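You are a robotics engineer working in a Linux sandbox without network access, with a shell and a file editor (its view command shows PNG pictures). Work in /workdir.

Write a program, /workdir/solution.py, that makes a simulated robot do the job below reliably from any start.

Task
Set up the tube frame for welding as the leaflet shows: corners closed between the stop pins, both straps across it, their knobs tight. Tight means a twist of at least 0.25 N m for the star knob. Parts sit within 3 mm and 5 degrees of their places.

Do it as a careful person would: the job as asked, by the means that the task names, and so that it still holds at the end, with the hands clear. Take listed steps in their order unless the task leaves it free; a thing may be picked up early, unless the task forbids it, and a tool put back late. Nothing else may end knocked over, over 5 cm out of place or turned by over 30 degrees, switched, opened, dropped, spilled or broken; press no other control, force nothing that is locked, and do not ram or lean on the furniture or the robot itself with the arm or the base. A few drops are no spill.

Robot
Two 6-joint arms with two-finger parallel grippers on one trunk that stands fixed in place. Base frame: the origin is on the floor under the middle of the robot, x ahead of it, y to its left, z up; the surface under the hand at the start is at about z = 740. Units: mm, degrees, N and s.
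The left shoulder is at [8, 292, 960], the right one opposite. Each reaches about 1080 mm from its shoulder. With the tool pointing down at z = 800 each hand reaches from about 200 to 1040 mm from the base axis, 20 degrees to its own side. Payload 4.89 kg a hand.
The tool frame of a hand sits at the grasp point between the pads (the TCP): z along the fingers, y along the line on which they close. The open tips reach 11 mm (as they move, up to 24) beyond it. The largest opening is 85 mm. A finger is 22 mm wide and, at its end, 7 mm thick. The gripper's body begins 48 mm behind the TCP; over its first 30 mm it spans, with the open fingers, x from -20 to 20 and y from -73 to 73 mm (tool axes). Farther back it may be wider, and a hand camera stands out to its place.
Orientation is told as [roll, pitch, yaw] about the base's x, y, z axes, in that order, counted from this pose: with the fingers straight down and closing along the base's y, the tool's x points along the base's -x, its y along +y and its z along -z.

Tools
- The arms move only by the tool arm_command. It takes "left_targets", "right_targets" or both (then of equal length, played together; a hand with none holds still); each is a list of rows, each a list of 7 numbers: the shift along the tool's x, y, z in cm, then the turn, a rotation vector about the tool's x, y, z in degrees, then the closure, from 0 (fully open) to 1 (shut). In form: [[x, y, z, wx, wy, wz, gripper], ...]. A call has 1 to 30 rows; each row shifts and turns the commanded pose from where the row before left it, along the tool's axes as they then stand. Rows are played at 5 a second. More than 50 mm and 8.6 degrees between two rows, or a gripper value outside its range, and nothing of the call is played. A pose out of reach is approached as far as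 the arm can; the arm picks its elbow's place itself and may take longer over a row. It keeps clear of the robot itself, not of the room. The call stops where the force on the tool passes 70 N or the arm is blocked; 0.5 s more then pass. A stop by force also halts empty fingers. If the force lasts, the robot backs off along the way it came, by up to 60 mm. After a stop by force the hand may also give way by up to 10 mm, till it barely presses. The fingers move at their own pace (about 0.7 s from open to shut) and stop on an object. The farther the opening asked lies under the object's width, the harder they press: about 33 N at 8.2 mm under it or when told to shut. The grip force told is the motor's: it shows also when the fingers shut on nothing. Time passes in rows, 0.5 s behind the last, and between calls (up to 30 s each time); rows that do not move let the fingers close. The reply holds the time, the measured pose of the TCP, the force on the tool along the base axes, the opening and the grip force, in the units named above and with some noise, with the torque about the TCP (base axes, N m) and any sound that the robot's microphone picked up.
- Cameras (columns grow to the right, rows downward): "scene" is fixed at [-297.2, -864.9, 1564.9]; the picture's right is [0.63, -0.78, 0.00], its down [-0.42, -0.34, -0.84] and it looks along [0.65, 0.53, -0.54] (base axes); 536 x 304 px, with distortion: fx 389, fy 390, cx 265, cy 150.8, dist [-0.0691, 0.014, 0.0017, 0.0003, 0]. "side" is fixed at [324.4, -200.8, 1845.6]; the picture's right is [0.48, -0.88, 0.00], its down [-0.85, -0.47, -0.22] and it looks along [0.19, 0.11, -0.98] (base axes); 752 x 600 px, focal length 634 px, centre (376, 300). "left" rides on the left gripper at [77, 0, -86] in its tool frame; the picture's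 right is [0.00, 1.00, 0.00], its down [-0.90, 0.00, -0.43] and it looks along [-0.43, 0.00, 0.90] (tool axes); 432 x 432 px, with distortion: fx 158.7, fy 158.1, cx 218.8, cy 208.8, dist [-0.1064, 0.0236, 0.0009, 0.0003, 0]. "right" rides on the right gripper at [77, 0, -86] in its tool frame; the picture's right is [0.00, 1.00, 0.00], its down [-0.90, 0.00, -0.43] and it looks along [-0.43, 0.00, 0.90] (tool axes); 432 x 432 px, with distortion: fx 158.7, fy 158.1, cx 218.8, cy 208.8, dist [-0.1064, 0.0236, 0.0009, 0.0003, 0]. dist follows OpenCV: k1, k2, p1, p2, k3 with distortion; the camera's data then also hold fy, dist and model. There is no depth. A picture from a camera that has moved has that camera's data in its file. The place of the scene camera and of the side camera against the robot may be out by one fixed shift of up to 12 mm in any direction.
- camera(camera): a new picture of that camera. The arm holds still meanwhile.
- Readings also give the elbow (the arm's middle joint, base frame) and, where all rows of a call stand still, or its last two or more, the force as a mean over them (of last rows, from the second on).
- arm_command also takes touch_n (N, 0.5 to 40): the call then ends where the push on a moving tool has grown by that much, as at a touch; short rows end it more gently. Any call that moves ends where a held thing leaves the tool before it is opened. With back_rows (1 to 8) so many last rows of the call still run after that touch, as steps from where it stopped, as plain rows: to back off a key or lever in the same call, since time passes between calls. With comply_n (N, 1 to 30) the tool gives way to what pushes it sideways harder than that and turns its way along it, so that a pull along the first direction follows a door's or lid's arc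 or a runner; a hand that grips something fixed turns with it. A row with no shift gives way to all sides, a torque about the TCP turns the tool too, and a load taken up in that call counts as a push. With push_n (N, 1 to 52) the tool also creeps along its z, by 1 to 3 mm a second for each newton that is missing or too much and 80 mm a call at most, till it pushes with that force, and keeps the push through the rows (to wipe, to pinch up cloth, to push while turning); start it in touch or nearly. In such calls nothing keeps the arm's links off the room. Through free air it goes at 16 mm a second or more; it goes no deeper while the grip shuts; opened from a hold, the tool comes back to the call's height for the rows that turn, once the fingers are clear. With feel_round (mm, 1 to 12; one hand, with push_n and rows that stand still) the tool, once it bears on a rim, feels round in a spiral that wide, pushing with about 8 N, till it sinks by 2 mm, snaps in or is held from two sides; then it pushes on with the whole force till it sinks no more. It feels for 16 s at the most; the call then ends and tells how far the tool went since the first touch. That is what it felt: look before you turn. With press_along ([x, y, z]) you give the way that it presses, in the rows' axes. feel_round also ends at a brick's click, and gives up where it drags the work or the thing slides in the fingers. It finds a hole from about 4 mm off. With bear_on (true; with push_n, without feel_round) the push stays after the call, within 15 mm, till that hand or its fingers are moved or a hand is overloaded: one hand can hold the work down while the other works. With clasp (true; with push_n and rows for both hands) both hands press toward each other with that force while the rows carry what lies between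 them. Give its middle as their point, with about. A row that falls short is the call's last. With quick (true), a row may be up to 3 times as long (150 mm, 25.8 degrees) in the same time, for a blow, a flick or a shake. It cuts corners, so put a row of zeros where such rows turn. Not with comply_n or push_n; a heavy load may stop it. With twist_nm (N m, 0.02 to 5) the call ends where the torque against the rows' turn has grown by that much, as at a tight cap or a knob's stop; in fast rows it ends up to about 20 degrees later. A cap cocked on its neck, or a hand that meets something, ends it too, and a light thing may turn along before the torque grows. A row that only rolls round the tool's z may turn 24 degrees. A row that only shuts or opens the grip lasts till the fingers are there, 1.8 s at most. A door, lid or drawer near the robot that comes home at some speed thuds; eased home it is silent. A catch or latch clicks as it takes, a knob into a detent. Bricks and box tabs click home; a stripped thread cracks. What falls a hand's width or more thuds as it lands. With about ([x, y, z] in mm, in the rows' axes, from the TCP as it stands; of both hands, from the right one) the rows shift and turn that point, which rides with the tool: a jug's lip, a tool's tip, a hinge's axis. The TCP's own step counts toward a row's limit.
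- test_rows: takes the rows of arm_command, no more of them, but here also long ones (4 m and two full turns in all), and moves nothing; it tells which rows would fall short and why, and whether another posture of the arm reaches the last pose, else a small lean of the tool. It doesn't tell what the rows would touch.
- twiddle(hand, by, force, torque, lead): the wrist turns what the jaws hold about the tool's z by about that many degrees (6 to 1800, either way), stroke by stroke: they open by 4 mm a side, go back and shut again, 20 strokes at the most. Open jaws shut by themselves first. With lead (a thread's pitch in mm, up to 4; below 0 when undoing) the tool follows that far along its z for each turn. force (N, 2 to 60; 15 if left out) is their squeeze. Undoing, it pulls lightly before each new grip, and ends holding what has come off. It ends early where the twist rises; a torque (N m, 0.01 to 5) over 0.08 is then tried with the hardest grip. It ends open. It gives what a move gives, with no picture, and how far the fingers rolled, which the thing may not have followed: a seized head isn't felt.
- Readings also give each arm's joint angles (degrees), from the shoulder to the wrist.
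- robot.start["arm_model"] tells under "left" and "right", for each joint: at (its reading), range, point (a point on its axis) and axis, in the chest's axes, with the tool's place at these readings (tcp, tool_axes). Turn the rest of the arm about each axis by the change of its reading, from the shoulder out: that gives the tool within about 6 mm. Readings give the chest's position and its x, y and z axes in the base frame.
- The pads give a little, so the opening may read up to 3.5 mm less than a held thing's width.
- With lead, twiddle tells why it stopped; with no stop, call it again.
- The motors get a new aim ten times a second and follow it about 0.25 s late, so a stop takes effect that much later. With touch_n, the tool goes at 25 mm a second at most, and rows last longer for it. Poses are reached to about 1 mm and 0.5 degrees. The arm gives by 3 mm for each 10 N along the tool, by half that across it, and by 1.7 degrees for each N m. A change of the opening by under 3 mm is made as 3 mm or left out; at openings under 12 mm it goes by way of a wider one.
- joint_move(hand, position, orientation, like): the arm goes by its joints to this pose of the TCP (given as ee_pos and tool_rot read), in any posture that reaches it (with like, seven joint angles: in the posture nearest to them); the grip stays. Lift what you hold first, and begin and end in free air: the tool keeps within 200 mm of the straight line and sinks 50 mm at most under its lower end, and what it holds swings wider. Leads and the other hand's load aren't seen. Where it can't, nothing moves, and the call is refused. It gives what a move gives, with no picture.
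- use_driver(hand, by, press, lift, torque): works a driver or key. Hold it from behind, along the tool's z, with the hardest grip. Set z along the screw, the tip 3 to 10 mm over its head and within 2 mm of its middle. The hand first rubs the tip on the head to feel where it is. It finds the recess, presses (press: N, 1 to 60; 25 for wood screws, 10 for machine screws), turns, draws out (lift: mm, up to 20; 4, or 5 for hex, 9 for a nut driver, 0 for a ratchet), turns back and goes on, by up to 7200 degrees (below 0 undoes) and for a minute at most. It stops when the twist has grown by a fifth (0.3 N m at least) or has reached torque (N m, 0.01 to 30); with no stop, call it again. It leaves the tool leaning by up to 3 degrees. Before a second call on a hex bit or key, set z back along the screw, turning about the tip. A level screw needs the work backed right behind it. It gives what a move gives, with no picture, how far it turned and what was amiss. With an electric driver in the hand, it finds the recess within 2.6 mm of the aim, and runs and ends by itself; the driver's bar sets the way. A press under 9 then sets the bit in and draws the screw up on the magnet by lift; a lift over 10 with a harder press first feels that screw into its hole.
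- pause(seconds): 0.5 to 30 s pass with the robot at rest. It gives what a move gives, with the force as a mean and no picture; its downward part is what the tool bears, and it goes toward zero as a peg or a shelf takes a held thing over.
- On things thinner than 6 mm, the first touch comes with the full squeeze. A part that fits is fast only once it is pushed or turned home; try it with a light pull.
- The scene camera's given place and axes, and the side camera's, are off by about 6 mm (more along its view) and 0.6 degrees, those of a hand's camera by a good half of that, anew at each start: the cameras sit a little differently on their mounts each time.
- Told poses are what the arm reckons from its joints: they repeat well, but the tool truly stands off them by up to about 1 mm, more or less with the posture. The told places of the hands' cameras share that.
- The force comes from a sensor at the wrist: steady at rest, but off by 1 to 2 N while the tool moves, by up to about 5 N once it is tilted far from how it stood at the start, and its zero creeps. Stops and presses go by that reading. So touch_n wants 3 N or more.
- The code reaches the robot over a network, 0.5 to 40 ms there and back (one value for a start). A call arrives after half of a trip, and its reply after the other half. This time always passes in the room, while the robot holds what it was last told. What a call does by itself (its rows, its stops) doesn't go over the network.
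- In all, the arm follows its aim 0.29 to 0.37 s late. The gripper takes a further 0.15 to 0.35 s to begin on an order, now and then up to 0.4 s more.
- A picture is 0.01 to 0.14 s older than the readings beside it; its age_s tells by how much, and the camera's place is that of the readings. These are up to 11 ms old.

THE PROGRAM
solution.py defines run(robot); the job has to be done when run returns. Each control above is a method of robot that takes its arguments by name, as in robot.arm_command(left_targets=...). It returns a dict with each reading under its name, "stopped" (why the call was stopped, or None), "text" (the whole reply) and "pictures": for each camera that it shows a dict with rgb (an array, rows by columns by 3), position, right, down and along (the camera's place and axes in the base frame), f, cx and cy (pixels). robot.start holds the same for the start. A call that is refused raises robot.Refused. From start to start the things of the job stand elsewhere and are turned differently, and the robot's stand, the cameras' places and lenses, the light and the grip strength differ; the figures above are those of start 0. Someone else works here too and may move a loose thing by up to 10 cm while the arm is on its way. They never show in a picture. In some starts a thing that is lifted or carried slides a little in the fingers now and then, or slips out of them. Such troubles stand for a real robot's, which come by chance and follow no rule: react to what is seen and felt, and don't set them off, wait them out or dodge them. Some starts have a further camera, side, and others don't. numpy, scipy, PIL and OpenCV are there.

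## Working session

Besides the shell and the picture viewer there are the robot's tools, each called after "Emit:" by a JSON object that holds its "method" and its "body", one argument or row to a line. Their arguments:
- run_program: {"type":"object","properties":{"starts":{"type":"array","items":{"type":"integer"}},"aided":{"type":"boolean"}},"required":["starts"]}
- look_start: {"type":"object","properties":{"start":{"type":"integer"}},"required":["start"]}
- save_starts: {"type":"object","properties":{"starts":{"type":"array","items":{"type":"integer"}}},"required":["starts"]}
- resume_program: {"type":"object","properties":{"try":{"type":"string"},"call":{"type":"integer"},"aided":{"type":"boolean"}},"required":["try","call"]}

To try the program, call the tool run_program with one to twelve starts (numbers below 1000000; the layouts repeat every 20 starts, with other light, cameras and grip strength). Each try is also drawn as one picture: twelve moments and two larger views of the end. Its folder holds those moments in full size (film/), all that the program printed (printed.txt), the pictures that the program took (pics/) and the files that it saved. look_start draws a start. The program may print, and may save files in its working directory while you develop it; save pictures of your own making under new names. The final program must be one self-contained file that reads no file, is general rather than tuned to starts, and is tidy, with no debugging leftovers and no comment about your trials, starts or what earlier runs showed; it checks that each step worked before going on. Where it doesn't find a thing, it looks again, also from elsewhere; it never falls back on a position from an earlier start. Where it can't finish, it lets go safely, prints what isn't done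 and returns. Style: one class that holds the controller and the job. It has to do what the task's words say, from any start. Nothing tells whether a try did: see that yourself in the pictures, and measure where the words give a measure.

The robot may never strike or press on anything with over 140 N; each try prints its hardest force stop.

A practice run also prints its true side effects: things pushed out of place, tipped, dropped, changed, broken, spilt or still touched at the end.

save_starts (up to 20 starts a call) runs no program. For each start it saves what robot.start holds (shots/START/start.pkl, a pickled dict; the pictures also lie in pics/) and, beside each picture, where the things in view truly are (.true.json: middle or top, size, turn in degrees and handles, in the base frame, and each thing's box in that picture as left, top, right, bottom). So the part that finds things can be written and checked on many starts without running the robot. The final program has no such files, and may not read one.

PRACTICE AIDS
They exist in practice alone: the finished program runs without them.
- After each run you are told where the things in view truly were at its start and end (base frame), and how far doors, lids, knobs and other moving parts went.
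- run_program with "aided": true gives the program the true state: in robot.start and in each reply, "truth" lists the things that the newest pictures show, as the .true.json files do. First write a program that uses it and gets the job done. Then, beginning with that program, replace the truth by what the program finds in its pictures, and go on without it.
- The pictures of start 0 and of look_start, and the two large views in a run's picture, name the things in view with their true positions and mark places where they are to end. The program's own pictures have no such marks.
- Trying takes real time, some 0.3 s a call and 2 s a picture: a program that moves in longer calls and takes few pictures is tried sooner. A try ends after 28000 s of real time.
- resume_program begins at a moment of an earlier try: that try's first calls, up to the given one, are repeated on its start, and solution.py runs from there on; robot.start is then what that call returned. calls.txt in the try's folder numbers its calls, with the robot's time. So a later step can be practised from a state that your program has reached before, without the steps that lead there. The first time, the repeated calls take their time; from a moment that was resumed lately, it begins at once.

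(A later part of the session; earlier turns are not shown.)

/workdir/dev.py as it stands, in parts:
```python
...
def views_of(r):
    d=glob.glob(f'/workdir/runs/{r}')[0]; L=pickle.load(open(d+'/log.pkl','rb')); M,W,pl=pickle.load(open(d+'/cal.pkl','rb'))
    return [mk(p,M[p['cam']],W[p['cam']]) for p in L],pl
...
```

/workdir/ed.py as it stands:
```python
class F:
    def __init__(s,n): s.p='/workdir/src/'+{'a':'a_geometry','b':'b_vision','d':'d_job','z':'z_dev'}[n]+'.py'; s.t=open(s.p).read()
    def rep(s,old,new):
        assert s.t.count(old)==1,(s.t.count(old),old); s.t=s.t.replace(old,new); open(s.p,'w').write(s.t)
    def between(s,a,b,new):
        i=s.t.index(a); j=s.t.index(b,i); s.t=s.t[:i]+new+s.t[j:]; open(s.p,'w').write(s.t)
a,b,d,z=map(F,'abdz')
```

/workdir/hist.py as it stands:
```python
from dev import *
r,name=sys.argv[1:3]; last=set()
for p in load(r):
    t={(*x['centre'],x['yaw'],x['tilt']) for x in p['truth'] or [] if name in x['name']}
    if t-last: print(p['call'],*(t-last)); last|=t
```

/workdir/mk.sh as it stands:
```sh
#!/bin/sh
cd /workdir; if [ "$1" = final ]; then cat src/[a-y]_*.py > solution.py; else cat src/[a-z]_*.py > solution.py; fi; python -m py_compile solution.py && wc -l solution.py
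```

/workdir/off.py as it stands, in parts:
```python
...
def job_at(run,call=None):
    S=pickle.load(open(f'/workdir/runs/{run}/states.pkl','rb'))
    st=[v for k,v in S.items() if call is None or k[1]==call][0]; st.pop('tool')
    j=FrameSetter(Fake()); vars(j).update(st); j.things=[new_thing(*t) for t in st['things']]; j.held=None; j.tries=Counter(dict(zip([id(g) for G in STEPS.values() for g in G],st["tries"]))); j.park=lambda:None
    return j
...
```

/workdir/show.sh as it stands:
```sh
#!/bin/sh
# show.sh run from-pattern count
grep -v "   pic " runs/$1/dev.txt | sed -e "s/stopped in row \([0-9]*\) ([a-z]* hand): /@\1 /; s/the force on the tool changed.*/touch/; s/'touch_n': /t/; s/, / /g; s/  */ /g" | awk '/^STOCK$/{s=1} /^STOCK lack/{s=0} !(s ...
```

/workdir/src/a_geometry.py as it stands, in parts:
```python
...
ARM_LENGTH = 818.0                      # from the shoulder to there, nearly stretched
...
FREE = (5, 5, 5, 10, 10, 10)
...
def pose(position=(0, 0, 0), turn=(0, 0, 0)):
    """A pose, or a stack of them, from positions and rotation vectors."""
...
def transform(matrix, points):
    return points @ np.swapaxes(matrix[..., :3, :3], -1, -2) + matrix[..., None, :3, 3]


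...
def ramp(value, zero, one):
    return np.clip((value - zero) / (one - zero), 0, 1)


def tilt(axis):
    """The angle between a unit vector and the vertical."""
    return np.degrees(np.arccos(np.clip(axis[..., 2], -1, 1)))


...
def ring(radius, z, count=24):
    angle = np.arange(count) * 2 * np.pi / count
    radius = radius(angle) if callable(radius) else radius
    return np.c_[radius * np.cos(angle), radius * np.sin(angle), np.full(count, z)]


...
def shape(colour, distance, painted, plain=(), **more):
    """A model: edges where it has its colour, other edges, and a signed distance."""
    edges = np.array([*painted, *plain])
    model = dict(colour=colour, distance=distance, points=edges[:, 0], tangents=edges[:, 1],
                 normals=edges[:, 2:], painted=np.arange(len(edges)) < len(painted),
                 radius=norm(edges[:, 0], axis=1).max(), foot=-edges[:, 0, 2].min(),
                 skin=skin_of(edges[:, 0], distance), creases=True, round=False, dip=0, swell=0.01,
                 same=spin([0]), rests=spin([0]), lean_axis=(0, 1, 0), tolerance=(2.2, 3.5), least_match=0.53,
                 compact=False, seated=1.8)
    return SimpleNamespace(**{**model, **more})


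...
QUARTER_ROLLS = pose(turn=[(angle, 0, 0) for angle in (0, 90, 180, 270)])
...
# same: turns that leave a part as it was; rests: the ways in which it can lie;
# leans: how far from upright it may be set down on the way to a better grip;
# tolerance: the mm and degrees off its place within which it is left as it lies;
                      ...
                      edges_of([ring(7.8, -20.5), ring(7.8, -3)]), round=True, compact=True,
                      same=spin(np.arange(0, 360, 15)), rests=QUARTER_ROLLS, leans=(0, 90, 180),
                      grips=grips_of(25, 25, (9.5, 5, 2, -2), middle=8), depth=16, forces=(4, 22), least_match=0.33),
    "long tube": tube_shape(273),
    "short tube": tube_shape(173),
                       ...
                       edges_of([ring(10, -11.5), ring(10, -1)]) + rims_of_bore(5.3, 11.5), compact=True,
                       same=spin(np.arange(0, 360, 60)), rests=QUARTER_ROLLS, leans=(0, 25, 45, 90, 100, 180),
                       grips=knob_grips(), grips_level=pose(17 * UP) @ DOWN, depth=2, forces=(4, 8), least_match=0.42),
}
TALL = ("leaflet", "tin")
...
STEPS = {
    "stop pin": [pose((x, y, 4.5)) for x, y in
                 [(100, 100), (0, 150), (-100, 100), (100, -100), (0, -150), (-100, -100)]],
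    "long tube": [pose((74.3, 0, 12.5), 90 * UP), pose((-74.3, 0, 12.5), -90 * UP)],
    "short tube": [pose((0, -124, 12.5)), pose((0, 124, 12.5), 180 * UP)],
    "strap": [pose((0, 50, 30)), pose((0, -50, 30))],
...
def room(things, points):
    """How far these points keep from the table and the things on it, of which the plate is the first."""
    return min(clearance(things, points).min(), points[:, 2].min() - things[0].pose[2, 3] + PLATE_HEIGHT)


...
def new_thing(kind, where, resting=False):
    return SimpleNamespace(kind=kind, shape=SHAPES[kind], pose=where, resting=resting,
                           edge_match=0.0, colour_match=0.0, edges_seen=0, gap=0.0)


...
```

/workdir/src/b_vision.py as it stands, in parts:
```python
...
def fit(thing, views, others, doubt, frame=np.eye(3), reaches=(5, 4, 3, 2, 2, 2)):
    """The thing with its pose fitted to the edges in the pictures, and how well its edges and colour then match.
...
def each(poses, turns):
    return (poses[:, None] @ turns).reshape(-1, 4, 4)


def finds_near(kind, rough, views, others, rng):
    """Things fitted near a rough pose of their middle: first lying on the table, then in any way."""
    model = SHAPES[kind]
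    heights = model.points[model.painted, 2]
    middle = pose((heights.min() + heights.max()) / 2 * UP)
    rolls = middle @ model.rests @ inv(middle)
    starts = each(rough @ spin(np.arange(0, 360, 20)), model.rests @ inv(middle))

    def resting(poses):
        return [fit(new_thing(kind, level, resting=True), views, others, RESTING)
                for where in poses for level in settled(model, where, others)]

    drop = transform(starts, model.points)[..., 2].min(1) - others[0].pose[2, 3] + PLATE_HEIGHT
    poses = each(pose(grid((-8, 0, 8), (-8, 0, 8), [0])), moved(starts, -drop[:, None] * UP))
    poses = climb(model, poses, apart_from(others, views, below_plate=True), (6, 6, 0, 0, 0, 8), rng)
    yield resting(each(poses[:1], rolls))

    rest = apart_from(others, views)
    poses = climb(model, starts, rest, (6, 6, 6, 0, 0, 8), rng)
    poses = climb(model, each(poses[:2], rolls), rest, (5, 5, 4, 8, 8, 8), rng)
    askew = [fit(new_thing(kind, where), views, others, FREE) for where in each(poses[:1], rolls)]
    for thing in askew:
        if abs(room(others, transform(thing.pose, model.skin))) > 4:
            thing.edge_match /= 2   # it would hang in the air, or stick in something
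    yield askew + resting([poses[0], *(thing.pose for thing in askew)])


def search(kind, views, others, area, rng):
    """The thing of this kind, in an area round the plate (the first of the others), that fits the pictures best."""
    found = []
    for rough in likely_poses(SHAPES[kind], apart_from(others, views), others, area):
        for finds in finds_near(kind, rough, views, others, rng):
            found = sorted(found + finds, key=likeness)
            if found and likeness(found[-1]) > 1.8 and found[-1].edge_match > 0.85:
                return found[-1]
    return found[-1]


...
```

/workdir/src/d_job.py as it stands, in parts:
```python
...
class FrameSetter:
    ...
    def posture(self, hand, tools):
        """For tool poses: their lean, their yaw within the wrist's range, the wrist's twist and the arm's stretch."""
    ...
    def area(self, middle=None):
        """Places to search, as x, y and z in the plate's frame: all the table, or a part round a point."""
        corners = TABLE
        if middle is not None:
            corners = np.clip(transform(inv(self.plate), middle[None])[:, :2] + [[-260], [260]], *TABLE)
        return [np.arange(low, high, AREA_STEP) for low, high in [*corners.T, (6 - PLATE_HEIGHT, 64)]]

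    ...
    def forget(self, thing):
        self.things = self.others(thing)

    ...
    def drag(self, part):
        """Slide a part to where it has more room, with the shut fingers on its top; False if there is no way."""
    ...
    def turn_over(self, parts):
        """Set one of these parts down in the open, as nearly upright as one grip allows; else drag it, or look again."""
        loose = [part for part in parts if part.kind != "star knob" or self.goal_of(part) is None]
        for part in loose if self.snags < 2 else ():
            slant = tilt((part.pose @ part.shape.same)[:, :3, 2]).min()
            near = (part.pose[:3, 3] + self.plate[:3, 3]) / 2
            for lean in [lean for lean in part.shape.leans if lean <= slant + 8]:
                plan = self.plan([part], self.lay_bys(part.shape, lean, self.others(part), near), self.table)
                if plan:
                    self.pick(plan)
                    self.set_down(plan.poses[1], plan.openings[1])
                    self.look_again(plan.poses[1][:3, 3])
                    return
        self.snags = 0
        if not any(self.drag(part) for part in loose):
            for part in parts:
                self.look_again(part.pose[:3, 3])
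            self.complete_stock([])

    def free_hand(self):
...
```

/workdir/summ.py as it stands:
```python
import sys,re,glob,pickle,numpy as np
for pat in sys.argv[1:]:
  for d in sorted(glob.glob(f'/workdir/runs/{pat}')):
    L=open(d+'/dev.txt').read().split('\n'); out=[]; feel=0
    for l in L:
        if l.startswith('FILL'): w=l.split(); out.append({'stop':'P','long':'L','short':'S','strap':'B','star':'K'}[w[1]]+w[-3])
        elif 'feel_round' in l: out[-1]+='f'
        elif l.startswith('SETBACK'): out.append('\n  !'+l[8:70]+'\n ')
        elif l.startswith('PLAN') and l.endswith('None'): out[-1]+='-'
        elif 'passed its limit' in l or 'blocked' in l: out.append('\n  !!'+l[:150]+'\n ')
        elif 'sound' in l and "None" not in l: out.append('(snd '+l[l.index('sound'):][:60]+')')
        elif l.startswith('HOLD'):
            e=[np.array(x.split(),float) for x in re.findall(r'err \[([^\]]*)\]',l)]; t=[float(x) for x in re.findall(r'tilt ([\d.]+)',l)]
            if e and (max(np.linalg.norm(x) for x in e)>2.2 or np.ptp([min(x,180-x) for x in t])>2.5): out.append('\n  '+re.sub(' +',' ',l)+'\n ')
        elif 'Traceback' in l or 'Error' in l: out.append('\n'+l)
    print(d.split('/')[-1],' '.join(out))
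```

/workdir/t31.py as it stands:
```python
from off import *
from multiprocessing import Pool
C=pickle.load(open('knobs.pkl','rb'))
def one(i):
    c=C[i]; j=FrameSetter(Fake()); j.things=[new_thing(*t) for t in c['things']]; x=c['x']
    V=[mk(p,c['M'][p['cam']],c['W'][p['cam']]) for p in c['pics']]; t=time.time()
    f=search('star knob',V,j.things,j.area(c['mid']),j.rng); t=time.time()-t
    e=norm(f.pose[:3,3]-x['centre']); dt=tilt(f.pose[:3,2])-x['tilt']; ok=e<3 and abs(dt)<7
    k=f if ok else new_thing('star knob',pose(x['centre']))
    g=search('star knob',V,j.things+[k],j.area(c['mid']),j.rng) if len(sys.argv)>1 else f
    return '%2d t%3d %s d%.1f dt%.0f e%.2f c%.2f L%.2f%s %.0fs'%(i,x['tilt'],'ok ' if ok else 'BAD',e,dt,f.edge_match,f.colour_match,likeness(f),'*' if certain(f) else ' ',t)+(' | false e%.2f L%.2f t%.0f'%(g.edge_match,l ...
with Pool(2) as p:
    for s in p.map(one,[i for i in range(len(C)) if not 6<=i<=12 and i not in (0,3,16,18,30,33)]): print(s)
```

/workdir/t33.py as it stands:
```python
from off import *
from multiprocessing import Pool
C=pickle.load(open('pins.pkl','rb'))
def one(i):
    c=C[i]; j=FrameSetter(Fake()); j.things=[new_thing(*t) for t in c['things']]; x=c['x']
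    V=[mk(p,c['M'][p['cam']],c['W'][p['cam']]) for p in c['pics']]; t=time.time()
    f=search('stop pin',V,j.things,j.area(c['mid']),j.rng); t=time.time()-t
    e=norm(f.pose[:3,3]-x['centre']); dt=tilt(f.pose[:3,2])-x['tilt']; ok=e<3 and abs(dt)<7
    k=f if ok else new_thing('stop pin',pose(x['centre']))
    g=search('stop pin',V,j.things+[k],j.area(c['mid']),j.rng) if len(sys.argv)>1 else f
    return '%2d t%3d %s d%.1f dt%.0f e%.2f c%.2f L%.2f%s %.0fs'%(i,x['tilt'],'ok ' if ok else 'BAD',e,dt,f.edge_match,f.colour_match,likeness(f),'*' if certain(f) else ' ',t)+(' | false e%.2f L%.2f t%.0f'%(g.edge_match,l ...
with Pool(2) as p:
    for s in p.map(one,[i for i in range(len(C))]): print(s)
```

View /workdir/o.png

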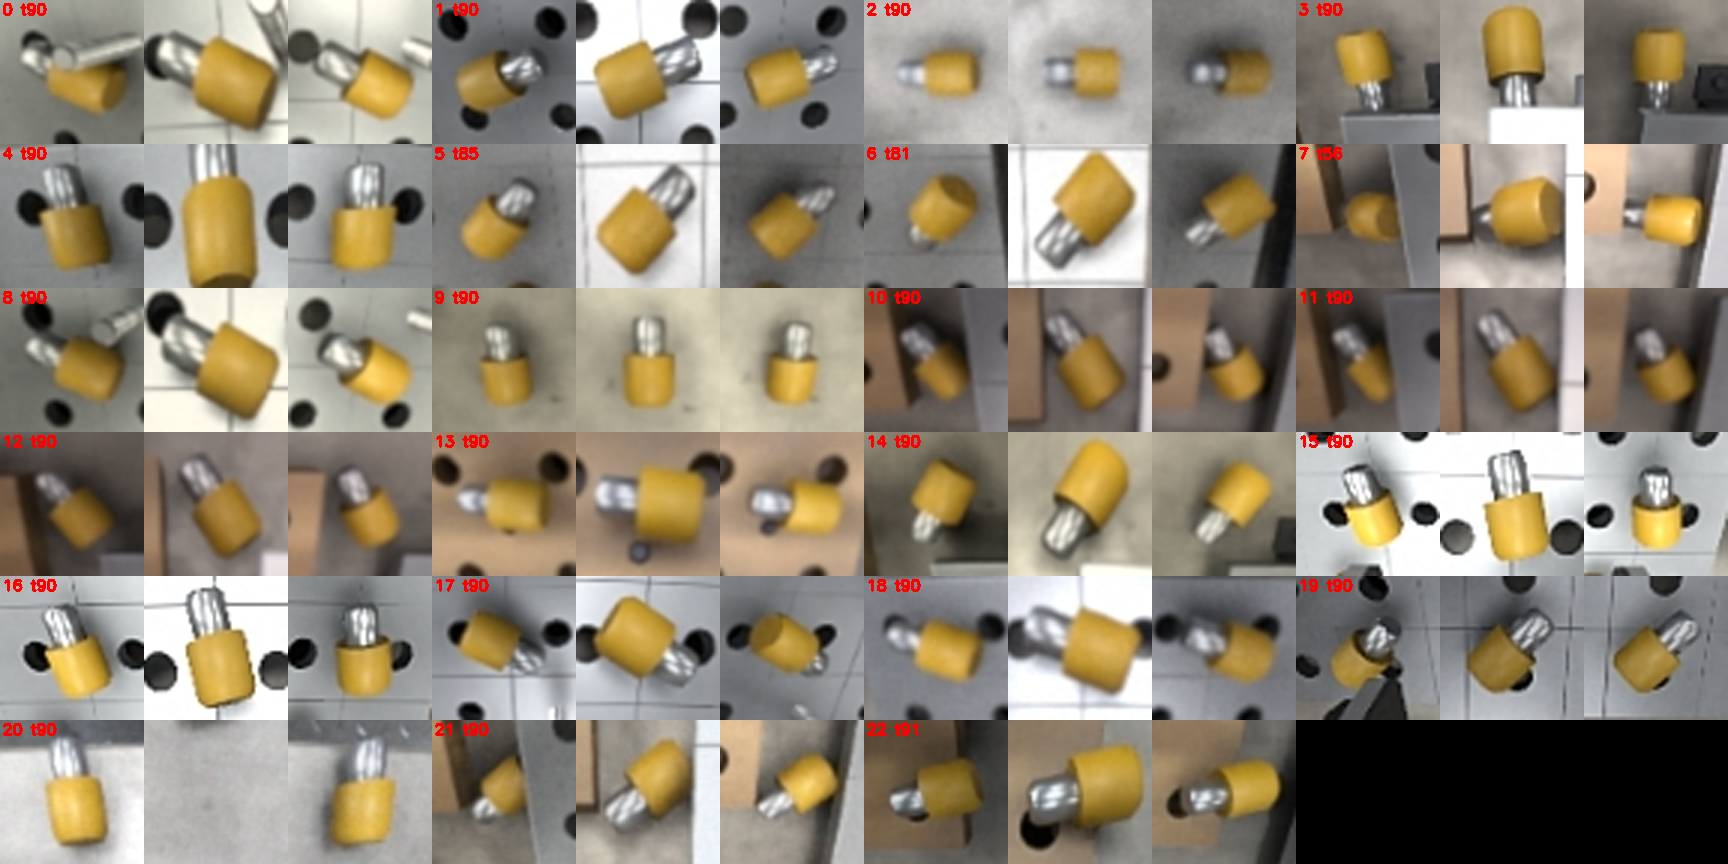

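```bash
cd /workdir && python - <<'E'
from ed import *
a.rep("compact=False, seated=1.8)","compact=False, seated=1.8, lookalikes=())")
a.rep('''rests=QUARTER_ROLLS, leans=(0, 90, 180),
''','''rests=QUARTER_ROLLS, leans=(0, 90, 180),
                      lookalikes=pose(turn=np.r_[ring(45, 0, 6), ring(90, 0, 12), ring(140, 0, 6)]),
''')
a.rep('''leans=(0, 25, 45, 90, 100, 180),
''','''leans=(0, 25, 45, 90, 100, 180),
                       lookalikes=pose(turn=ring(15, 0, 6)),
''')
a.rep('''# leans: how far''','''# lookalikes: turns after which it looks much the same;
# leans: how far''')
b.rep('''    yield resting(each(poses[:1], rolls))
''','''    lying = resting(each(poses[:1], rolls))
    yield lying
''')
b.rep('''    drop = transform(starts''','''    def askew(poses):
        things = [fit(new_thing(kind, where), views, others, FREE) for where in poses]
        for thing in things:
            if abs(room(others, transform(thing.pose, model.skin))) > 4:
                thing.edge_match /= 2   # it would hang in the air, or stick in something
        return things + resting(thing.pose for thing in sorted(things, key=likeness)[-4:])

    drop = transform(starts''')
b.between('''    askew = [fit(new_thing''','''

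def search(''','''    finds = resting(poses[:1]) + askew(each(poses[:1], rolls))
    yield finds

    best = max(lying + finds, key=likeness)
    if best.colour_match > 0.5:
        yield askew(best.pose @ middle @ turn @ inv(middle) for turn in model.lookalikes)
''')
E
OMP_NUM_THREADS=1 python t33.py | paste - - ; OMP_NUM_THREADS=1 python t31.py f | sed 's/ | false/ |/' | paste - -
```

```text
 0 t 90 ok  d1.4 dt-3 e0.89 c0.92 L1.81* 4s	 1 t 90 ok  d1.0 dt0 e0.95 c0.92 L2.02* 2s
 2 t 90 ok  d0.7 dt-1 e0.90 c0.93 L1.83* 4s	 3 t 90 ok  d1.4 dt0 e0.85 c0.95 L1.95* 2s
 4 t 90 ok  d0.7 dt-0 e0.85 c0.99 L1.99* 11s	 5 t 85 ok  d1.8 dt5 e0.81 c0.93 L1.89* 10s
 6 t 81 ok  d0.8 dt-2 e0.89 c0.98 L1.87* 6s	 7 t 56 ok  d1.3 dt-1 e0.83 c0.95 L1.78* 14s
 8 t 90 ok  d1.2 dt-0 e0.87 c0.93 L1.80* 3s	 9 t 90 ok  d1.4 dt0 e0.79 c0.96 L1.90* 6s
10 t 90 ok  d0.6 dt-0 e0.74 c0.91 L1.79* 10s	11 t 90 ok  d0.5 dt-0 e0.68 c0.86 L1.70  13s
12 t 90 ok  d0.6 dt0 e0.75 c0.95 L1.85* 10s	13 t 90 ok  d0.9 dt-0 e0.80 c0.95 L1.91* 7s
14 t 90 ok  d0.6 dt0 e0.80 c0.96 L1.91* 12s	15 t 90 ok  d1.0 dt-1 e0.95 c0.88 L1.82* 4s
16 t 90 ok  d0.5 dt0 e0.94 c0.96 L2.05* 2s	17 t 90 ok  d0.9 dt-0 e0.88 c1.00 L2.03* 2s
18 t 90 ok  d1.3 dt-1 e0.87 c0.94 L1.81* 5s	19 t 90 ok  d1.0 dt0 e0.90 c0.88 L1.93* 7s
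20 t 90 ok  d0.8 dt-0 e0.74 c0.94 L1.83* 12s	21 t 90 ok  d1.3 dt0 e0.75 c0.92 L1.82* 10s
22 t 91 ok  d1.0 dt-1 e0.90 c0.93 L1.98* 3s	
 1 t180 ok  d1.4 dt-0 e0.90 c1.00 L2.05* 1s | e0.47 L1.16 t90	 2 t 90 ok  d1.4 dt0 e0.77 c0.83 L1.75* 11s | e0.32 L0.83 t0
 4 t  0 ok  d0.8 dt0 e0.90 c0.65 L1.70* 20s | e0.23 L0.66 t93	 5 t  0 ok  d0.8 dt0 e0.92 c0.76 L1.83* 3s | e0.33 L0.93 t90
13 t  0 ok  d0.8 dt0 e0.94 c0.56 L1.65* 13s | e0.37 L0.97 t75	14 t180 ok  d0.8 dt-0 e0.86 c0.81 L1.81* 2s | e0.33 L0.83 t90
15 t 19 BAD d3.5 dt-19 e0.66 c0.68 L1.49  19s | e0.35 L0.71 t86	17 t 49 ok  d1.4 dt-1 e0.86 c0.85 L1.71* 12s | e0.52 L0.87 t90
19 t  5 ok  d0.6 dt-5 e0.92 c0.79 L1.86* 4s | e0.43 L1.08 t90	20 t180 ok  d0.7 dt-0 e0.88 c1.00 L2.03* 2s | e0.24 L0.75 t96
21 t 90 ok  d0.8 dt-0 e0.79 c0.83 L1.77* 15s | e0.41 L1.13 t90	22 t180 ok  d1.5 dt-0 e0.80 c0.57 L1.51* 15s | e0.54 L1.07 t95
23 t180 ok  d1.3 dt-0 e0.84 c0.87 L1.87* 13s | e0.27 L0.81 t95	24 t180 BAD d8.8 dt-180 e0.71 c0.62 L1.48* 15s | e0.69 L1.13 t180
25 t171 BAD d3.2 dt9 e0.83 c1.00 L1.98* 15s | e0.66 L1.21 t180	26 t171 BAD d3.6 dt9 e0.87 c1.00 L2.02* 1s | e0.63 L1.24 t90
27 t180 ok  d0.3 dt-0 e0.96 c1.00 L2.11* 1s | e0.53 L0.98 t180	28 t  0 ok  d0.2 dt0 e0.93 c0.89 L1.98* 1s | e0.52 L1.02 t180
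29 t 48 ok  d0.7 dt-1 e0.83 c0.92 L1.75* 18s | e0.37 L0.81 t0	31 t175 ok  d1.4 dt5 e0.88 c1.00 L2.03* 1s | e0.60 L1.17 t180
32 t175 ok  d1.3 dt5 e0.89 c1.00 L2.04* 1s | e0.50 L1.30 t90	34 t180 ok  d0.7 dt-0 e0.88 c0.60 L1.63* 12s | e0.61 L1.05 t0
35 t180 ok  d1.0 dt-0 e0.84 c1.00 L1.99* 13s | e0.21 L0.78 t95	36 t180 ok  d0.8 dt-0 e0.87 c1.00 L2.02* 5s | e0.47 L1.07 t180
37 t 90 ok  d1.5 dt0 e0.81 c0.76 L1.72* 12s | e0.34 L0.85 t111	
```

```bash
cd /workdir && python - <<'E'
from ed import *
d.rep('''        if not any(self.drag(part) for part in loose):
            for part in parts:
''','''        if not any(self.drag(part) for part in loose):
            for part in loose:
                self.forget(part)
            for part in parts:
''')
E
cat > t34.py <<'E'
from off import *
from multiprocessing import Pool
def one(d):
    d=d[5:]; j=job_at(d); V,pl=views_of(d); V=[v for v in V if v.pic['call']<=52]; V=V[7:13]+V[-6:]
    K=[t for t in j.things if t.kind=='star knob']; j.things=[t for t in j.things if t.kind!='star knob']; s=d[4:]
    old=[l.split('|')[0].split()[-3:-1] for l in open(f'runs/{d}/dev.txt') if 'SEARCH star' in l][:2]
    for k in range(2):
        f=search('star knob',V,j.things,j.area(),j.rng); j.things.append(f)
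        s+=' d%.1f t%.0f e%.2f c%.2f'%(min(norm(f.pose[:3,3]-t.pose[:3,3]) for t in K),tilt(f.pose[:3,2]),f.edge_match,f.colour_match)
    return s+' was '+' '.join(sum(old,[]))
with Pool(2) as p:
    for s in p.map(one,sorted(glob.glob('runs/014_*')+glob.glob('runs/02[03]_*')+glob.glob('runs/016_start1[35]'))): print(s)
E
OMP_NUM_THREADS=1 python t34.py; for r in 25 26 27; do grep -v "   pic " runs/023_start$r/dev.txt | grep -B5 "SETBACK the fingers met" | sed 's/  */ /g' | cut -c1-175 | grep -v "^ c.*r \[.*op [0-9.]* $"; done; python hist.py 023_start25 strap | head -7; python hist.py 023_start26 strap | head -3; python hist.py 023_start27 long | head -3
```

```text
start1 d0.0 t0 e0.93 c0.89 d0.0 t0 e0.93 c0.88 was e0.92 c0.87 e0.93 c0.89
start12 d0.0 t0 e0.87 c0.87 d0.0 t0 e0.87 c0.87 was e0.88 c0.87 e0.87 c0.87
start2 d0.0 t0 e0.94 c0.81 d0.0 t0 e0.93 c0.87 was e0.94 c0.82 e0.93 c0.87
start4 d0.0 t0 e0.89 c0.91 d0.0 t0 e0.90 c0.82 was e0.89 c0.92 e0.91 c0.83
start5 d0.0 t0 e0.91 c0.86 d0.0 t0 e0.91 c0.82 was e0.92 c0.86 e0.91 c0.82
start6 d0.0 t0 e0.88 c0.88 d0.0 t0 e0.89 c0.87 was e0.88 c0.88 e0.88 c0.88
start7 d0.0 t0 e0.92 c0.84 d0.0 t0 e0.94 c0.89 was e0.93 c0.84 e0.94 c0.89
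start9 d0.0 t0 e0.90 c0.84 d0.0 t0 e0.88 c0.86 was e0.89 c0.84 e0.88 c0.87
start13 d0.0 t0 e0.90 c0.81 d0.0 t0 e0.91 c0.81 was e0.90 c0.81 e0.91 c0.81
start15 d0.0 t0 e0.91 c0.85 d0.0 t0 e0.88 c0.89 was e0.87 c0.89 e0.90 c0.85
start10 d0.0 t0 e0.93 c0.85 d0.0 t0 e0.92 c0.83 was e0.92 c0.83 e0.93 c0.85
start11 d0.0 t0 e0.92 c0.91 d0.0 t0 e0.92 c0.89 was e0.92 c0.91 e0.90 c0.89
start14 d0.0 t0 e0.88 c0.91 d0.0 t0 e0.93 c0.87 was e0.88 c0.92 e0.92 c0.87
start16 d0.0 t0 e0.94 c0.88 d0.0 t0 e0.91 c0.69 was e0.94 c0.89 e0.91 c0.69
start17 d0.0 t0 e0.90 c0.83 d0.0 t0 e0.88 c0.84 was e0.90 c0.83 e0.87 c0.85
start19 d0.0 t0 e0.90 c0.83 d0.0 t0 e0.89 c0.85 was e0.90 c0.84 e0.89 c0.86
start8 d0.0 t0 e0.93 c0.91 d0.0 t0 e0.92 c0.87 was e0.93 c0.91 e0.92 c0.88
start20 d0.0 t0 e0.92 c0.85 d0.0 t0 e0.90 c0.58 was e0.92 c0.86 e0.90 c0.58
start21 d0.0 t0 e0.91 c0.89 d0.0 t0 e0.94 c0.88 was e0.92 c0.89 e0.94 c0.89
start22 d0.0 t0 e0.88 c0.87 d0.0 t0 e0.89 c0.89 was e0.88 c0.88 e0.89 c0.90
start23 d0.0 t0 e0.93 c0.90 d0.0 t0 e0.90 c0.89 was e0.93 c0.90 e0.89 c0.89
start24 d0.0 t0 e0.89 c0.89 d0.0 t0 e0.90 c0.77 was e0.89 c0.90 e0.90 c0.77
start25 d0.0 t0 e0.87 c0.89 d0.0 t0 e0.88 c0.86 was e0.87 c0.89 e0.88 c0.86
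start26 d0.0 t0 e0.92 c0.87 d0.0 t0 e0.93 c0.83 was e0.92 c0.86 e0.93 c0.84
start27 d0.0 t0 e0.90 c0.86 d0.0 t0 e0.93 c0.90 was e0.89 c0.87 e0.92 c0.90
 fit strap [ 672.57 -419.18 745.21] yaw 84.0 tilt 0.0 R e1.00 c1.00 n44 | err [-0.43 -1.18 0.21] yaw -96.0 tilt 0
 c 256 t475 r {'touch_n': 8} [672.7, -419.7, 772.9] [-0.1, 0.0, 84.0] F [0.8, -0.1, -0.1] T [0.02, 0.11, 0.0] op 36.7 
 c 257 t476 r {'touch_n': 8} [672.7, -419.7, 772.5] [0.0, 0.0, 84.0] F [0.8, -0.4, 1.3] T [0.04, 0.09, 0.01] op 36.7 stopped in row 3 (right hand): the force on the tool chang
SETBACK the fingers met something on their way to the strap
 fit strap [ 664.97 -294.62 745.21] yaw 80.9 tilt 0.0 R e0.98 c0.98 n44 | err [-0.03 -0.62 0.21] yaw -99.0 tilt 0
 c 229 t399 r {'touch_n': 8} [665.3, -294.6, 773.1] [-0.1, 0.0, 80.6] F [-0.3, 0.1, 5.4] T [-0.01, 0.11, 0.01] op 36.5 
 c 230 t400 r {'touch_n': 8} [665.2, -294.5, 773.0] [0.1, -0.1, 80.7] F [0.0, -0.2, 0.6] T [0.02, 0.0, 0.01] op 36.5 stopped in row 3 (right hand): the force on the tool chang
SETBACK the fingers met something on their way to the strap
PLAN 0.0s ('right', 6.8, array([ 0. , 0. , 14.94]), [(0.0, -2.0), (0.0, 90.0)], [36, 36])
 fit long tube [726.98 179.91 752.77] yaw -1.6 tilt 0.0 R e0.95 c0.94 n40 | err [-0.02 -0.09 0.77] yaw -1.0 tilt 0
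 c 195 t338 r {'touch_n': 8} [727.0, 180.3, 788.0] [-0.1, 0.1, -1.6] F [-0.5, -0.4, 1.2] T [-0.03, -0.06, 0.0] op 36.5 stopped in row 3 (right hand): the force on the tool cha
SETBACK the fingers met something on their way to the long tube
3 (673.0, -418.0, 745.0, -96.0, 0) (618.0, -381.0, 745.0, -92.0, 0)
233 (616.0, -246.0, 802.0, -136.0, 0)
244 (615.0, -246.0, 802.0, -136.0, 0)
246 (614.0, -90.0, 839.0, -180.0, 0)
252 (615.0, -90.0, 802.0, 180.0, 0)
260 (657.0, -469.0, 745.0, -96.0, 0)
273 (614.0, -191.0, 841.0, -180.0, 0)
3 (728.0, -360.0, 745.0, -90.0, 0) (665.0, -294.0, 745.0, -99.0, 0)
233 (646.0, -333.0, 745.0, -99.0, 0)
251 (690.0, -140.0, 802.0, -142.0, 0)
3 (727.0, 180.0, 752.0, -1.0, 0) (756.0, 262.0, 752.0, -1.0, 0)
199 (633.0, 160.0, 752.0, -1.0, 0)
210 (756.0, 262.0, 753.0, -1.0, 0)
```

```bash
cd /workdir && ./mk.sh && echo "023_start23 210" > resume.txt; cat > hook.py <<'E'
class Dev(Dev):
    def fill(s, kind, goal):
        if s.resumed and kind == 'long tube' and not s.tight and not s.tries[id(STEPS['short tube'][0])]: raise SystemError('enough')
        return super().fill(kind, goal)
E
grep RECOVER runs/023_start20/dev.txt runs/023_start26/dev.txt
```

```text
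1632 solution.py
runs/023_start20/dev.txt:RECOVER after call 78
runs/023_start20/dev.txt:RECOVER after call 96
runs/023_start20/dev.txt:RECOVER after call 305
runs/023_start20/dev.txt:RECOVER after call 414
runs/023_start20/dev.txt:RECOVER after call 445
runs/023_start20/dev.txt:RECOVER after call 504
runs/023_start26/dev.txt:RECOVER after call 230
runs/023_start26/dev.txt:RECOVER after call 247
runs/023_start26/dev.txt:RECOVER after call 324
runs/023_start26/dev.txt:RECOVER after call 404
```

Emit:
{"method": "resume_program", "body": {
  "try": "023_start23",
  "call": 210,
  "aided": true
}}

```text
start 23: the program ran to its end; ended at 525 s after 77 calls; force stops 0; side effects: none; picture: runs/024_start23/film.png
truly, at the start (base frame, mm): stop pin middle [525.0, -282.0, 766.0], turned -90.0 degrees; stop pin middle [525.0, -340.0, 766.0], turned -90.0 degrees; stop pin middle [525.0, -398.0, 766.0], turned -90.0 degrees; stop pin middle [585.0, -282.0, 766.0], turned -90.0 degrees; stop pin middle [585.0, -340.0, 766.0], turned -90.0 degrees; stop pin middle [585.0, -398.0, 766.0], turned -90.0 degrees; long mitered tube middle [675.0, 178.0, 752.0], turned -6.0 degrees; short mitered tube middle [644.0, 319.0, 752.0], turned -178.0 degrees; long mitered tube middle [614.0, 268.0, 752.0], turned 0.0 degrees; short mitered tube middle [547.0, 382.0, 752.0], turned 173.0 degrees; clamp strap middle [650.0, -385.0, 745.0], turned -97.0 degrees; clamp strap middle [704.0, -348.0, 745.0], turned -92.0 degrees; star knob middle [819.0, -296.0, 751.0], turned -64.0 degrees; star knob middle [786.0, -374.0, 751.0], turned -56.0 degrees
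truly, at the end (base frame, mm): stop pin middle [765.0, 60.0, 776.0], turned -83.0 degrees; stop pin middle [565.0, 60.0, 776.0], turned -62.0 degrees; stop pin middle [665.0, -190.0, 776.0], turned -70.0 degrees; stop pin middle [565.0, -140.0, 776.0], turned 176.0 degrees; stop pin middle [665.0, 110.0, 776.0], turned -58.0 degrees; stop pin middle [765.0, -140.0, 776.0], turned -84.0 degrees; long mitered tube middle [675.0, 178.0, 752.0], turned -6.0 degrees; short mitered tube middle [644.0, 319.0, 752.0], turned -178.0 degrees; long mitered tube middle [614.0, 268.0, 752.0], turned 0.0 degrees; short mitered tube middle [547.0, 382.0, 752.0], turned 173.0 degrees; clamp strap middle [650.0, -385.0, 745.0], turned -97.0 degrees; clamp strap middle [704.0, -348.0, 745.0], turned -92.0 degrees; star knob middle [819.0, -296.0, 751.0], turned -64.0 degrees; star knob middle [786.0, -374.0, 751.0], turned -56.0 degrees; leaflet middle [994.0, 6.0, 873.0], turned -87.0 degrees
Placing a stop pin: the stop pin does not go home.
Traceback (most recent call last):
  File "solution.py", line 1629, in run
    try: job.run()
         ~~~~~~~^^
  File "solution.py", line 1534, in run
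    self.work()
    ~~~~~~~~~^^
  File "solution.py", line 1524, in work
    self.fill(kind, goal)
    ~~~~~~~~~^^^^^^^^^^^^
  File "<string>", line 3, in fill
SystemError: enough
```

```bash
cd /workdir && grep -E "FILL|PLAN|SEARCH|SETBACK|height" runs/024_*/dev.txt | sed 's/  */ /g' | cut -c1-150; python hist.py 024 pin | grep -v 776
```

```text
FILL stop pin [-100. -100.] after call 210 cpu 1
PLAN 0.2s None
PLAN 0.3s None
PLAN 2.1s None
 SEARCH stop pin [ 654.01 -265.36 752.94] yaw 35.8 tilt 90.0 R e0.81 c0.99 n199 | err [ 0.01 -0.36 0.94] yaw 37.0 tilt 90
FILL stop pin [-100. -100.] after call 220 cpu 22
PLAN 0.3s ('right', 28.4, array([-22.47, 0. , 20.97]), [(33.0, -58.0), (60.0, 30.0)], [36, 36])
 height 19.3
 height 13.5
 height 6.1
 height 5.2
 height 31.1
 height 31.7
 height 28.4
 height 27.9
SETBACK the stop pin does not go home
 height 6.1
 SEARCH stop pin [479.02 -17.41 752.94] yaw -59.1 tilt 90.0 R e0.89 c0.97 n355 | err [ 0.02 -1.41 -0.06] yaw 121.0 tilt 90
FILL stop pin [-100. -100.] after call 264 cpu 28
PLAN 0.1s ('right', 23.6, array([-15.52, 0. , 23.52]), [(45.0, 31.0), (45.0, 30.0)], [36, 36])
 height 19.9
 height 12.8
229 (654.0, -265.0, 752.0, 36.0, 90)
231 (564.0, -141.0, 804.0, 124.0, 0)
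239 (563.0, -142.0, 806.0, 125.0, 7)
244 (561.0, -142.0, 801.0, 125.0, 10)
254 (479.0, -16.0, 753.0, 121.0, 90)
273 (480.0, -16.0, 752.0, 121.0, 90)
275 (565.0, -141.0, 802.0, 176.0, 1)
```

```bash
cd /workdir && ./show.sh 024_start23 "c 230 " 32 | sed "s/'press_along': [^}]*//" | grep -v "fit plate\|^ fit stop" | cut -c1-175;  ./show.sh 024_start23 "c 276 " 6 | sed "s/'press_along': [^}]*//"
```

```text
 c 230 t436 r [583.9 -129.5 825.3] [0.3 59.9 30.6] F [-0.7 2.3 1.7] T [0.04 -0.43 0.25] op 24.8 
HOLD stop pin guess err [0.66 0.35 0.67] yaw 124.0 tilt 0 tilt 0.1 => chosen err [ 0.18 -0.47 -0.23] tilt 0.3
 c 232 t438 r {t10} [585.4 -129.0 817.9] [0.1 59.4 30.4] F [-0.9 1.9 1.9] T [0.08 -0.46 0.23] op 24.8 
 height 19.3
 c 233 t440 r {t4} [585.7 -128.3 812.0] [0.2 59.6 30.0] F [-0.4 1.9 2.1] T [0.13 -0.6 0.24] op 24.8 @8 touch
 height 13.5
 c 234 t447 r {'push_n': 18 'feel_round': 4 } [588.1 -126.5 805.5] [-0.7 58.6 29.7] F [-1.4 1.3 2.6] T [0.18 -0.7
 c 235 t449 r {t22} [588.4 -126.7 805.1] [-0.4 58.5 30.1] F [-0.8 1.7 1.8] T [0.03 -0.41 0.26] op 24.8 @6 touch
 height 6.1
 c 236 t451 r {t29.26} [589.0 -126.8 804.2] [-0.3 58.3 30.1] F [-4.7 0.2 2.5] T [0.42 -1.27 0.39] op 24.8 @8 touch
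 height 5.2
 c 237 t452 r [588.8 -126.9 829.4] [-0.2 58.7 30.2] F [-1.6 1.8 1.5] T [0.05 -0.45 0.24] op 24.8 
 c 238 t454 r [585.4 -129.1 825.2] [0.0 59.1 30.4] F [-0.8 1.9 1.7] T [0.06 -0.42 0.21] op 24.8 
HOLD stop pin guess err [ 2.98 1.01 -2.65] yaw 125.0 tilt 7 tilt 0.5 => chosen err [6.62 3.11 4.36] tilt 4.8
 c 240 t456 r {t10} [583.8 -129.1 821.3] [-0.2 63.7 29.8] F [0.6 3.7 1.5] T [0.06 -0.46 0.34] op 24.8 @3 touch
 height 31.1
 c 241 t457 r {t4} [583.5 -128.2 821.8] [0.3 64.0 30.1] F [0.8 3.4 1.7] T [0.06 -0.5 0.29] op 24.8 @1 touch
 height 31.7
 c 242 t458 r [583.7 -128.5 821.3] [-0.8 63.6 29.2] F [4.3 4.7 3.8] T [0.19 -0.64 0.26] op 24.8 
 c 243 t460 r [584.0 -128.8 819.2] [-0.7 62.5 29.6] F [5.1 7.5 12.6] T [0.51 -1.37 0.51] op 24.8 
HOLD stop pin guess err [6.5 2.97 4.49] yaw 125.0 tilt 10 tilt 1.4 => chosen err [6.52 2.79 5.32] tilt 1.3
 c 245 t461 r {t10} [584.9 -128.9 818.1] [-0.9 62.7 29.6] F [1.2 4.1 1.2] T [0.01 -0.43 0.37] op 24.8 @3 touch
 height 28.4
 c 246 t462 r {t4} [584.7 -128.6 817.7] [-0.7 62.5 29.8] F [0.8 2.7 1.4] T [0.04 -0.41 0.24] op 24.8 @1 touch
 c 276 t506 r {t10} [578.3 -132.2 821.4] [-0.1 45.0 30.1] F [-0.9 1.0 0.3] T [-0.02 -0.27 0.12] op 24.4 
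 height 19.9
 c 277 t508 r {t4} [578.3 -132.2 814.5] [-0.2 44.5 30.1] F [-1.0 2.1 -2.0] T [-0.01 -0.34 0.2] op 24.4 @8 touch
 height 12.8
 c 278 t514 r {'push_n': 18 'feel_round': 4 } [579.3 -131.9 798.1] [-0.6 45.2 29.3] F [-2.7 1.0 2.1] T [0.21 -0.7
 c 279 t516 r [579.3 -131.9 798.1] [-0.6 45.1 29.3] F [-0.9 1.6 1.7] T [-0.06 -0.28 0.17] op 36.0 
 c 280 t517 r [578.7 -131.1 862.7] [-0.6 45.1 29.3] F [-0.5 1.5 0.4] T [-0.12 -0.14 0.12] op 36.0 
```

```bash
cd /workdir && rm hook.py && python - <<'E'
from ed import *
d.between('''            cost[possible] = np.where(''','''        return cost

    @static''','''            strain = (slant[possible] / 5 + 4 * ramp(slant[possible], 45, 62) + np.abs(posture.twist) / 90
                      + 2 * ramp(posture.stretch, 770, ARM_LENGTH))
            cost[possible] = np.where((np.abs(posture.twist) < 155) & (posture.stretch < ARM_LENGTH), strain, np.inf)
''')
E
./mk.sh && echo "023_start20 305" > resume.txt
```

```text
1632 solution.py
```

Emit:
{"method": "resume_program", "body": {
  "try": "023_start20",
  "call": 305,
  "aided": true
}}

```text
start 20: the program ran to its end; ended at 1103 s after 95 calls; force stops 0; side effects: none; picture: runs/025_start20/film.png
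truly, at the start (base frame, mm): stop pin middle [525.0, -382.0, 766.0], turned -90.0 degrees; stop pin middle [525.0, -440.0, 766.0], turned -90.0 degrees; stop pin middle [525.0, -498.0, 766.0], turned -90.0 degrees; stop pin middle [585.0, -382.0, 766.0], turned -90.0 degrees; stop pin middle [585.0, -440.0, 766.0], turned -90.0 degrees; stop pin middle [585.0, -498.0, 766.0], turned -90.0 degrees; long mitered tube middle [684.0, 94.0, 752.0], turned 0.0 degrees; short mitered tube middle [660.0, 196.0, 752.0], turned 176.0 degrees; long mitered tube middle [702.0, 139.0, 752.0], turned 0.0 degrees; short mitered tube middle [674.0, 272.0, 752.0], turned 168.0 degrees; clamp strap middle [669.0, -450.0, 745.0], turned -96.0 degrees; clamp strap middle [726.0, -490.0, 745.0], turned -92.0 degrees; star knob middle [746.0, -346.0, 751.0], turned -96.0 degrees; star knob middle [816.0, -487.0, 751.0], turned -93.0 degrees
truly, at the end (base frame, mm): stop pin middle [665.0, 10.0, 776.0], turned -70.0 degrees; stop pin middle [765.0, -240.0, 776.0], turned -66.0 degrees; stop pin middle [565.0, -240.0, 776.0], turned -70.0 degrees; stop pin middle [765.0, -40.0, 776.0], turned -60.0 degrees; stop pin middle [565.0, -40.0, 776.0], turned -51.0 degrees; stop pin middle [665.0, -290.0, 776.0], turned -64.0 degrees; long mitered tube middle [740.0, -139.0, 784.0], turned 90.0 degrees; short mitered tube middle [665.0, -264.0, 784.0], turned 0.0 degrees; long mitered tube middle [590.0, -141.0, 784.0], turned -90.0 degrees; short mitered tube middle [665.0, -16.0, 784.0], turned 180.0 degrees; clamp strap middle [665.0, -90.0, 802.0], turned -180.0 degrees; clamp strap middle [665.0, -190.0, 802.0], turned -2.0 degrees; star knob middle [665.0, -90.0, 818.0], turned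 30.0 degrees; star knob middle [665.0, -190.0, 818.0], turned -82.0 degrees
Placing a star knob: the star knob slipped out of the fingers.
The frame is set up and both knobs are tight.
```

```bash
cd /workdir && echo "023_start26 324" > resume.txt
```

```text
(no output)
```

Emit:
{"method": "resume_program", "body": {
  "try": "023_start26",
  "call": 324,
  "aided": true
}}

```text
start 26: the program ran to its end; ended at 1172 s after 140 calls; force stops 0; side effects: none; picture: runs/026_start26/film.png
truly, at the start (base frame, mm): stop pin middle [525.0, -282.0, 766.0], turned -90.0 degrees; stop pin middle [525.0, -340.0, 766.0], turned -90.0 degrees; stop pin middle [525.0, -398.0, 766.0], turned -90.0 degrees; stop pin middle [585.0, -282.0, 766.0], turned -90.0 degrees; stop pin middle [585.0, -340.0, 766.0], turned -90.0 degrees; stop pin middle [585.0, -398.0, 766.0], turned -90.0 degrees; long mitered tube middle [684.0, 187.0, 752.0], turned 6.0 degrees; short mitered tube middle [600.0, 310.0, 752.0], turned -180.0 degrees; long mitered tube middle [598.0, 259.0, 752.0], turned 2.0 degrees; short mitered tube middle [563.0, 436.0, 752.0], turned 68.0 degrees; clamp strap middle [665.0, -294.0, 745.0], turned -99.0 degrees; clamp strap middle [728.0, -360.0, 745.0], turned -90.0 degrees; star knob middle [803.0, -305.0, 751.0], turned 105.0 degrees; star knob middle [903.0, -318.0, 751.0], turned -8.0 degrees
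truly, at the end (base frame, mm): stop pin middle [665.0, 110.0, 776.0], turned -56.0 degrees; stop pin middle [765.0, -140.0, 776.0], turned -85.0 degrees; stop pin middle [565.0, -140.0, 776.0], turned -66.0 degrees; stop pin middle [765.0, 60.0, 776.0], turned -71.0 degrees; stop pin middle [565.0, 60.0, 776.0], turned -53.0 degrees; stop pin middle [665.0, -190.0, 776.0], turned -73.0 degrees; long mitered tube middle [740.0, -40.0, 784.0], turned 90.0 degrees; short mitered tube middle [666.0, 84.0, 784.0], turned 180.0 degrees; long mitered tube middle [590.0, -41.0, 784.0], turned -90.0 degrees; short mitered tube middle [665.0, -165.0, 784.0], turned 0.0 degrees; clamp strap middle [665.0, -90.0, 802.0], turned 180.0 degrees; clamp strap middle [665.0, 10.0, 802.0], turned -180.0 degrees; star knob middle [665.0, 10.0, 818.0], turned 149.0 degrees; star knob middle [679.0, -127.0, 791.0], turned 41.0 degrees
Placing a star knob: the grip shut on nothing.
Giving up: a star knob could not be placed.
Not done: the star knob at (0, -50) on the plate.
```

```bash
cd /workdir && python summ.py '02[56]_*' | cut -c1-200
```

```text
025_start20 K313------- K323----- 
  !the star knob slipped out of the fingers
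  K341 K370
026_start26 K332----- 
  HOLD star knob guess err [ 0.53 0.38 -1.29] yaw 136.0 tilt 175 tilt 179.9 => chosen err [ 0.29 0.24 -1.38] tilt 179.8
  K352 
  !the grip shut on nothing
  K373----- K383----- K393----- K403----- K413----- K423----- K433----- K443----- K453-----
```

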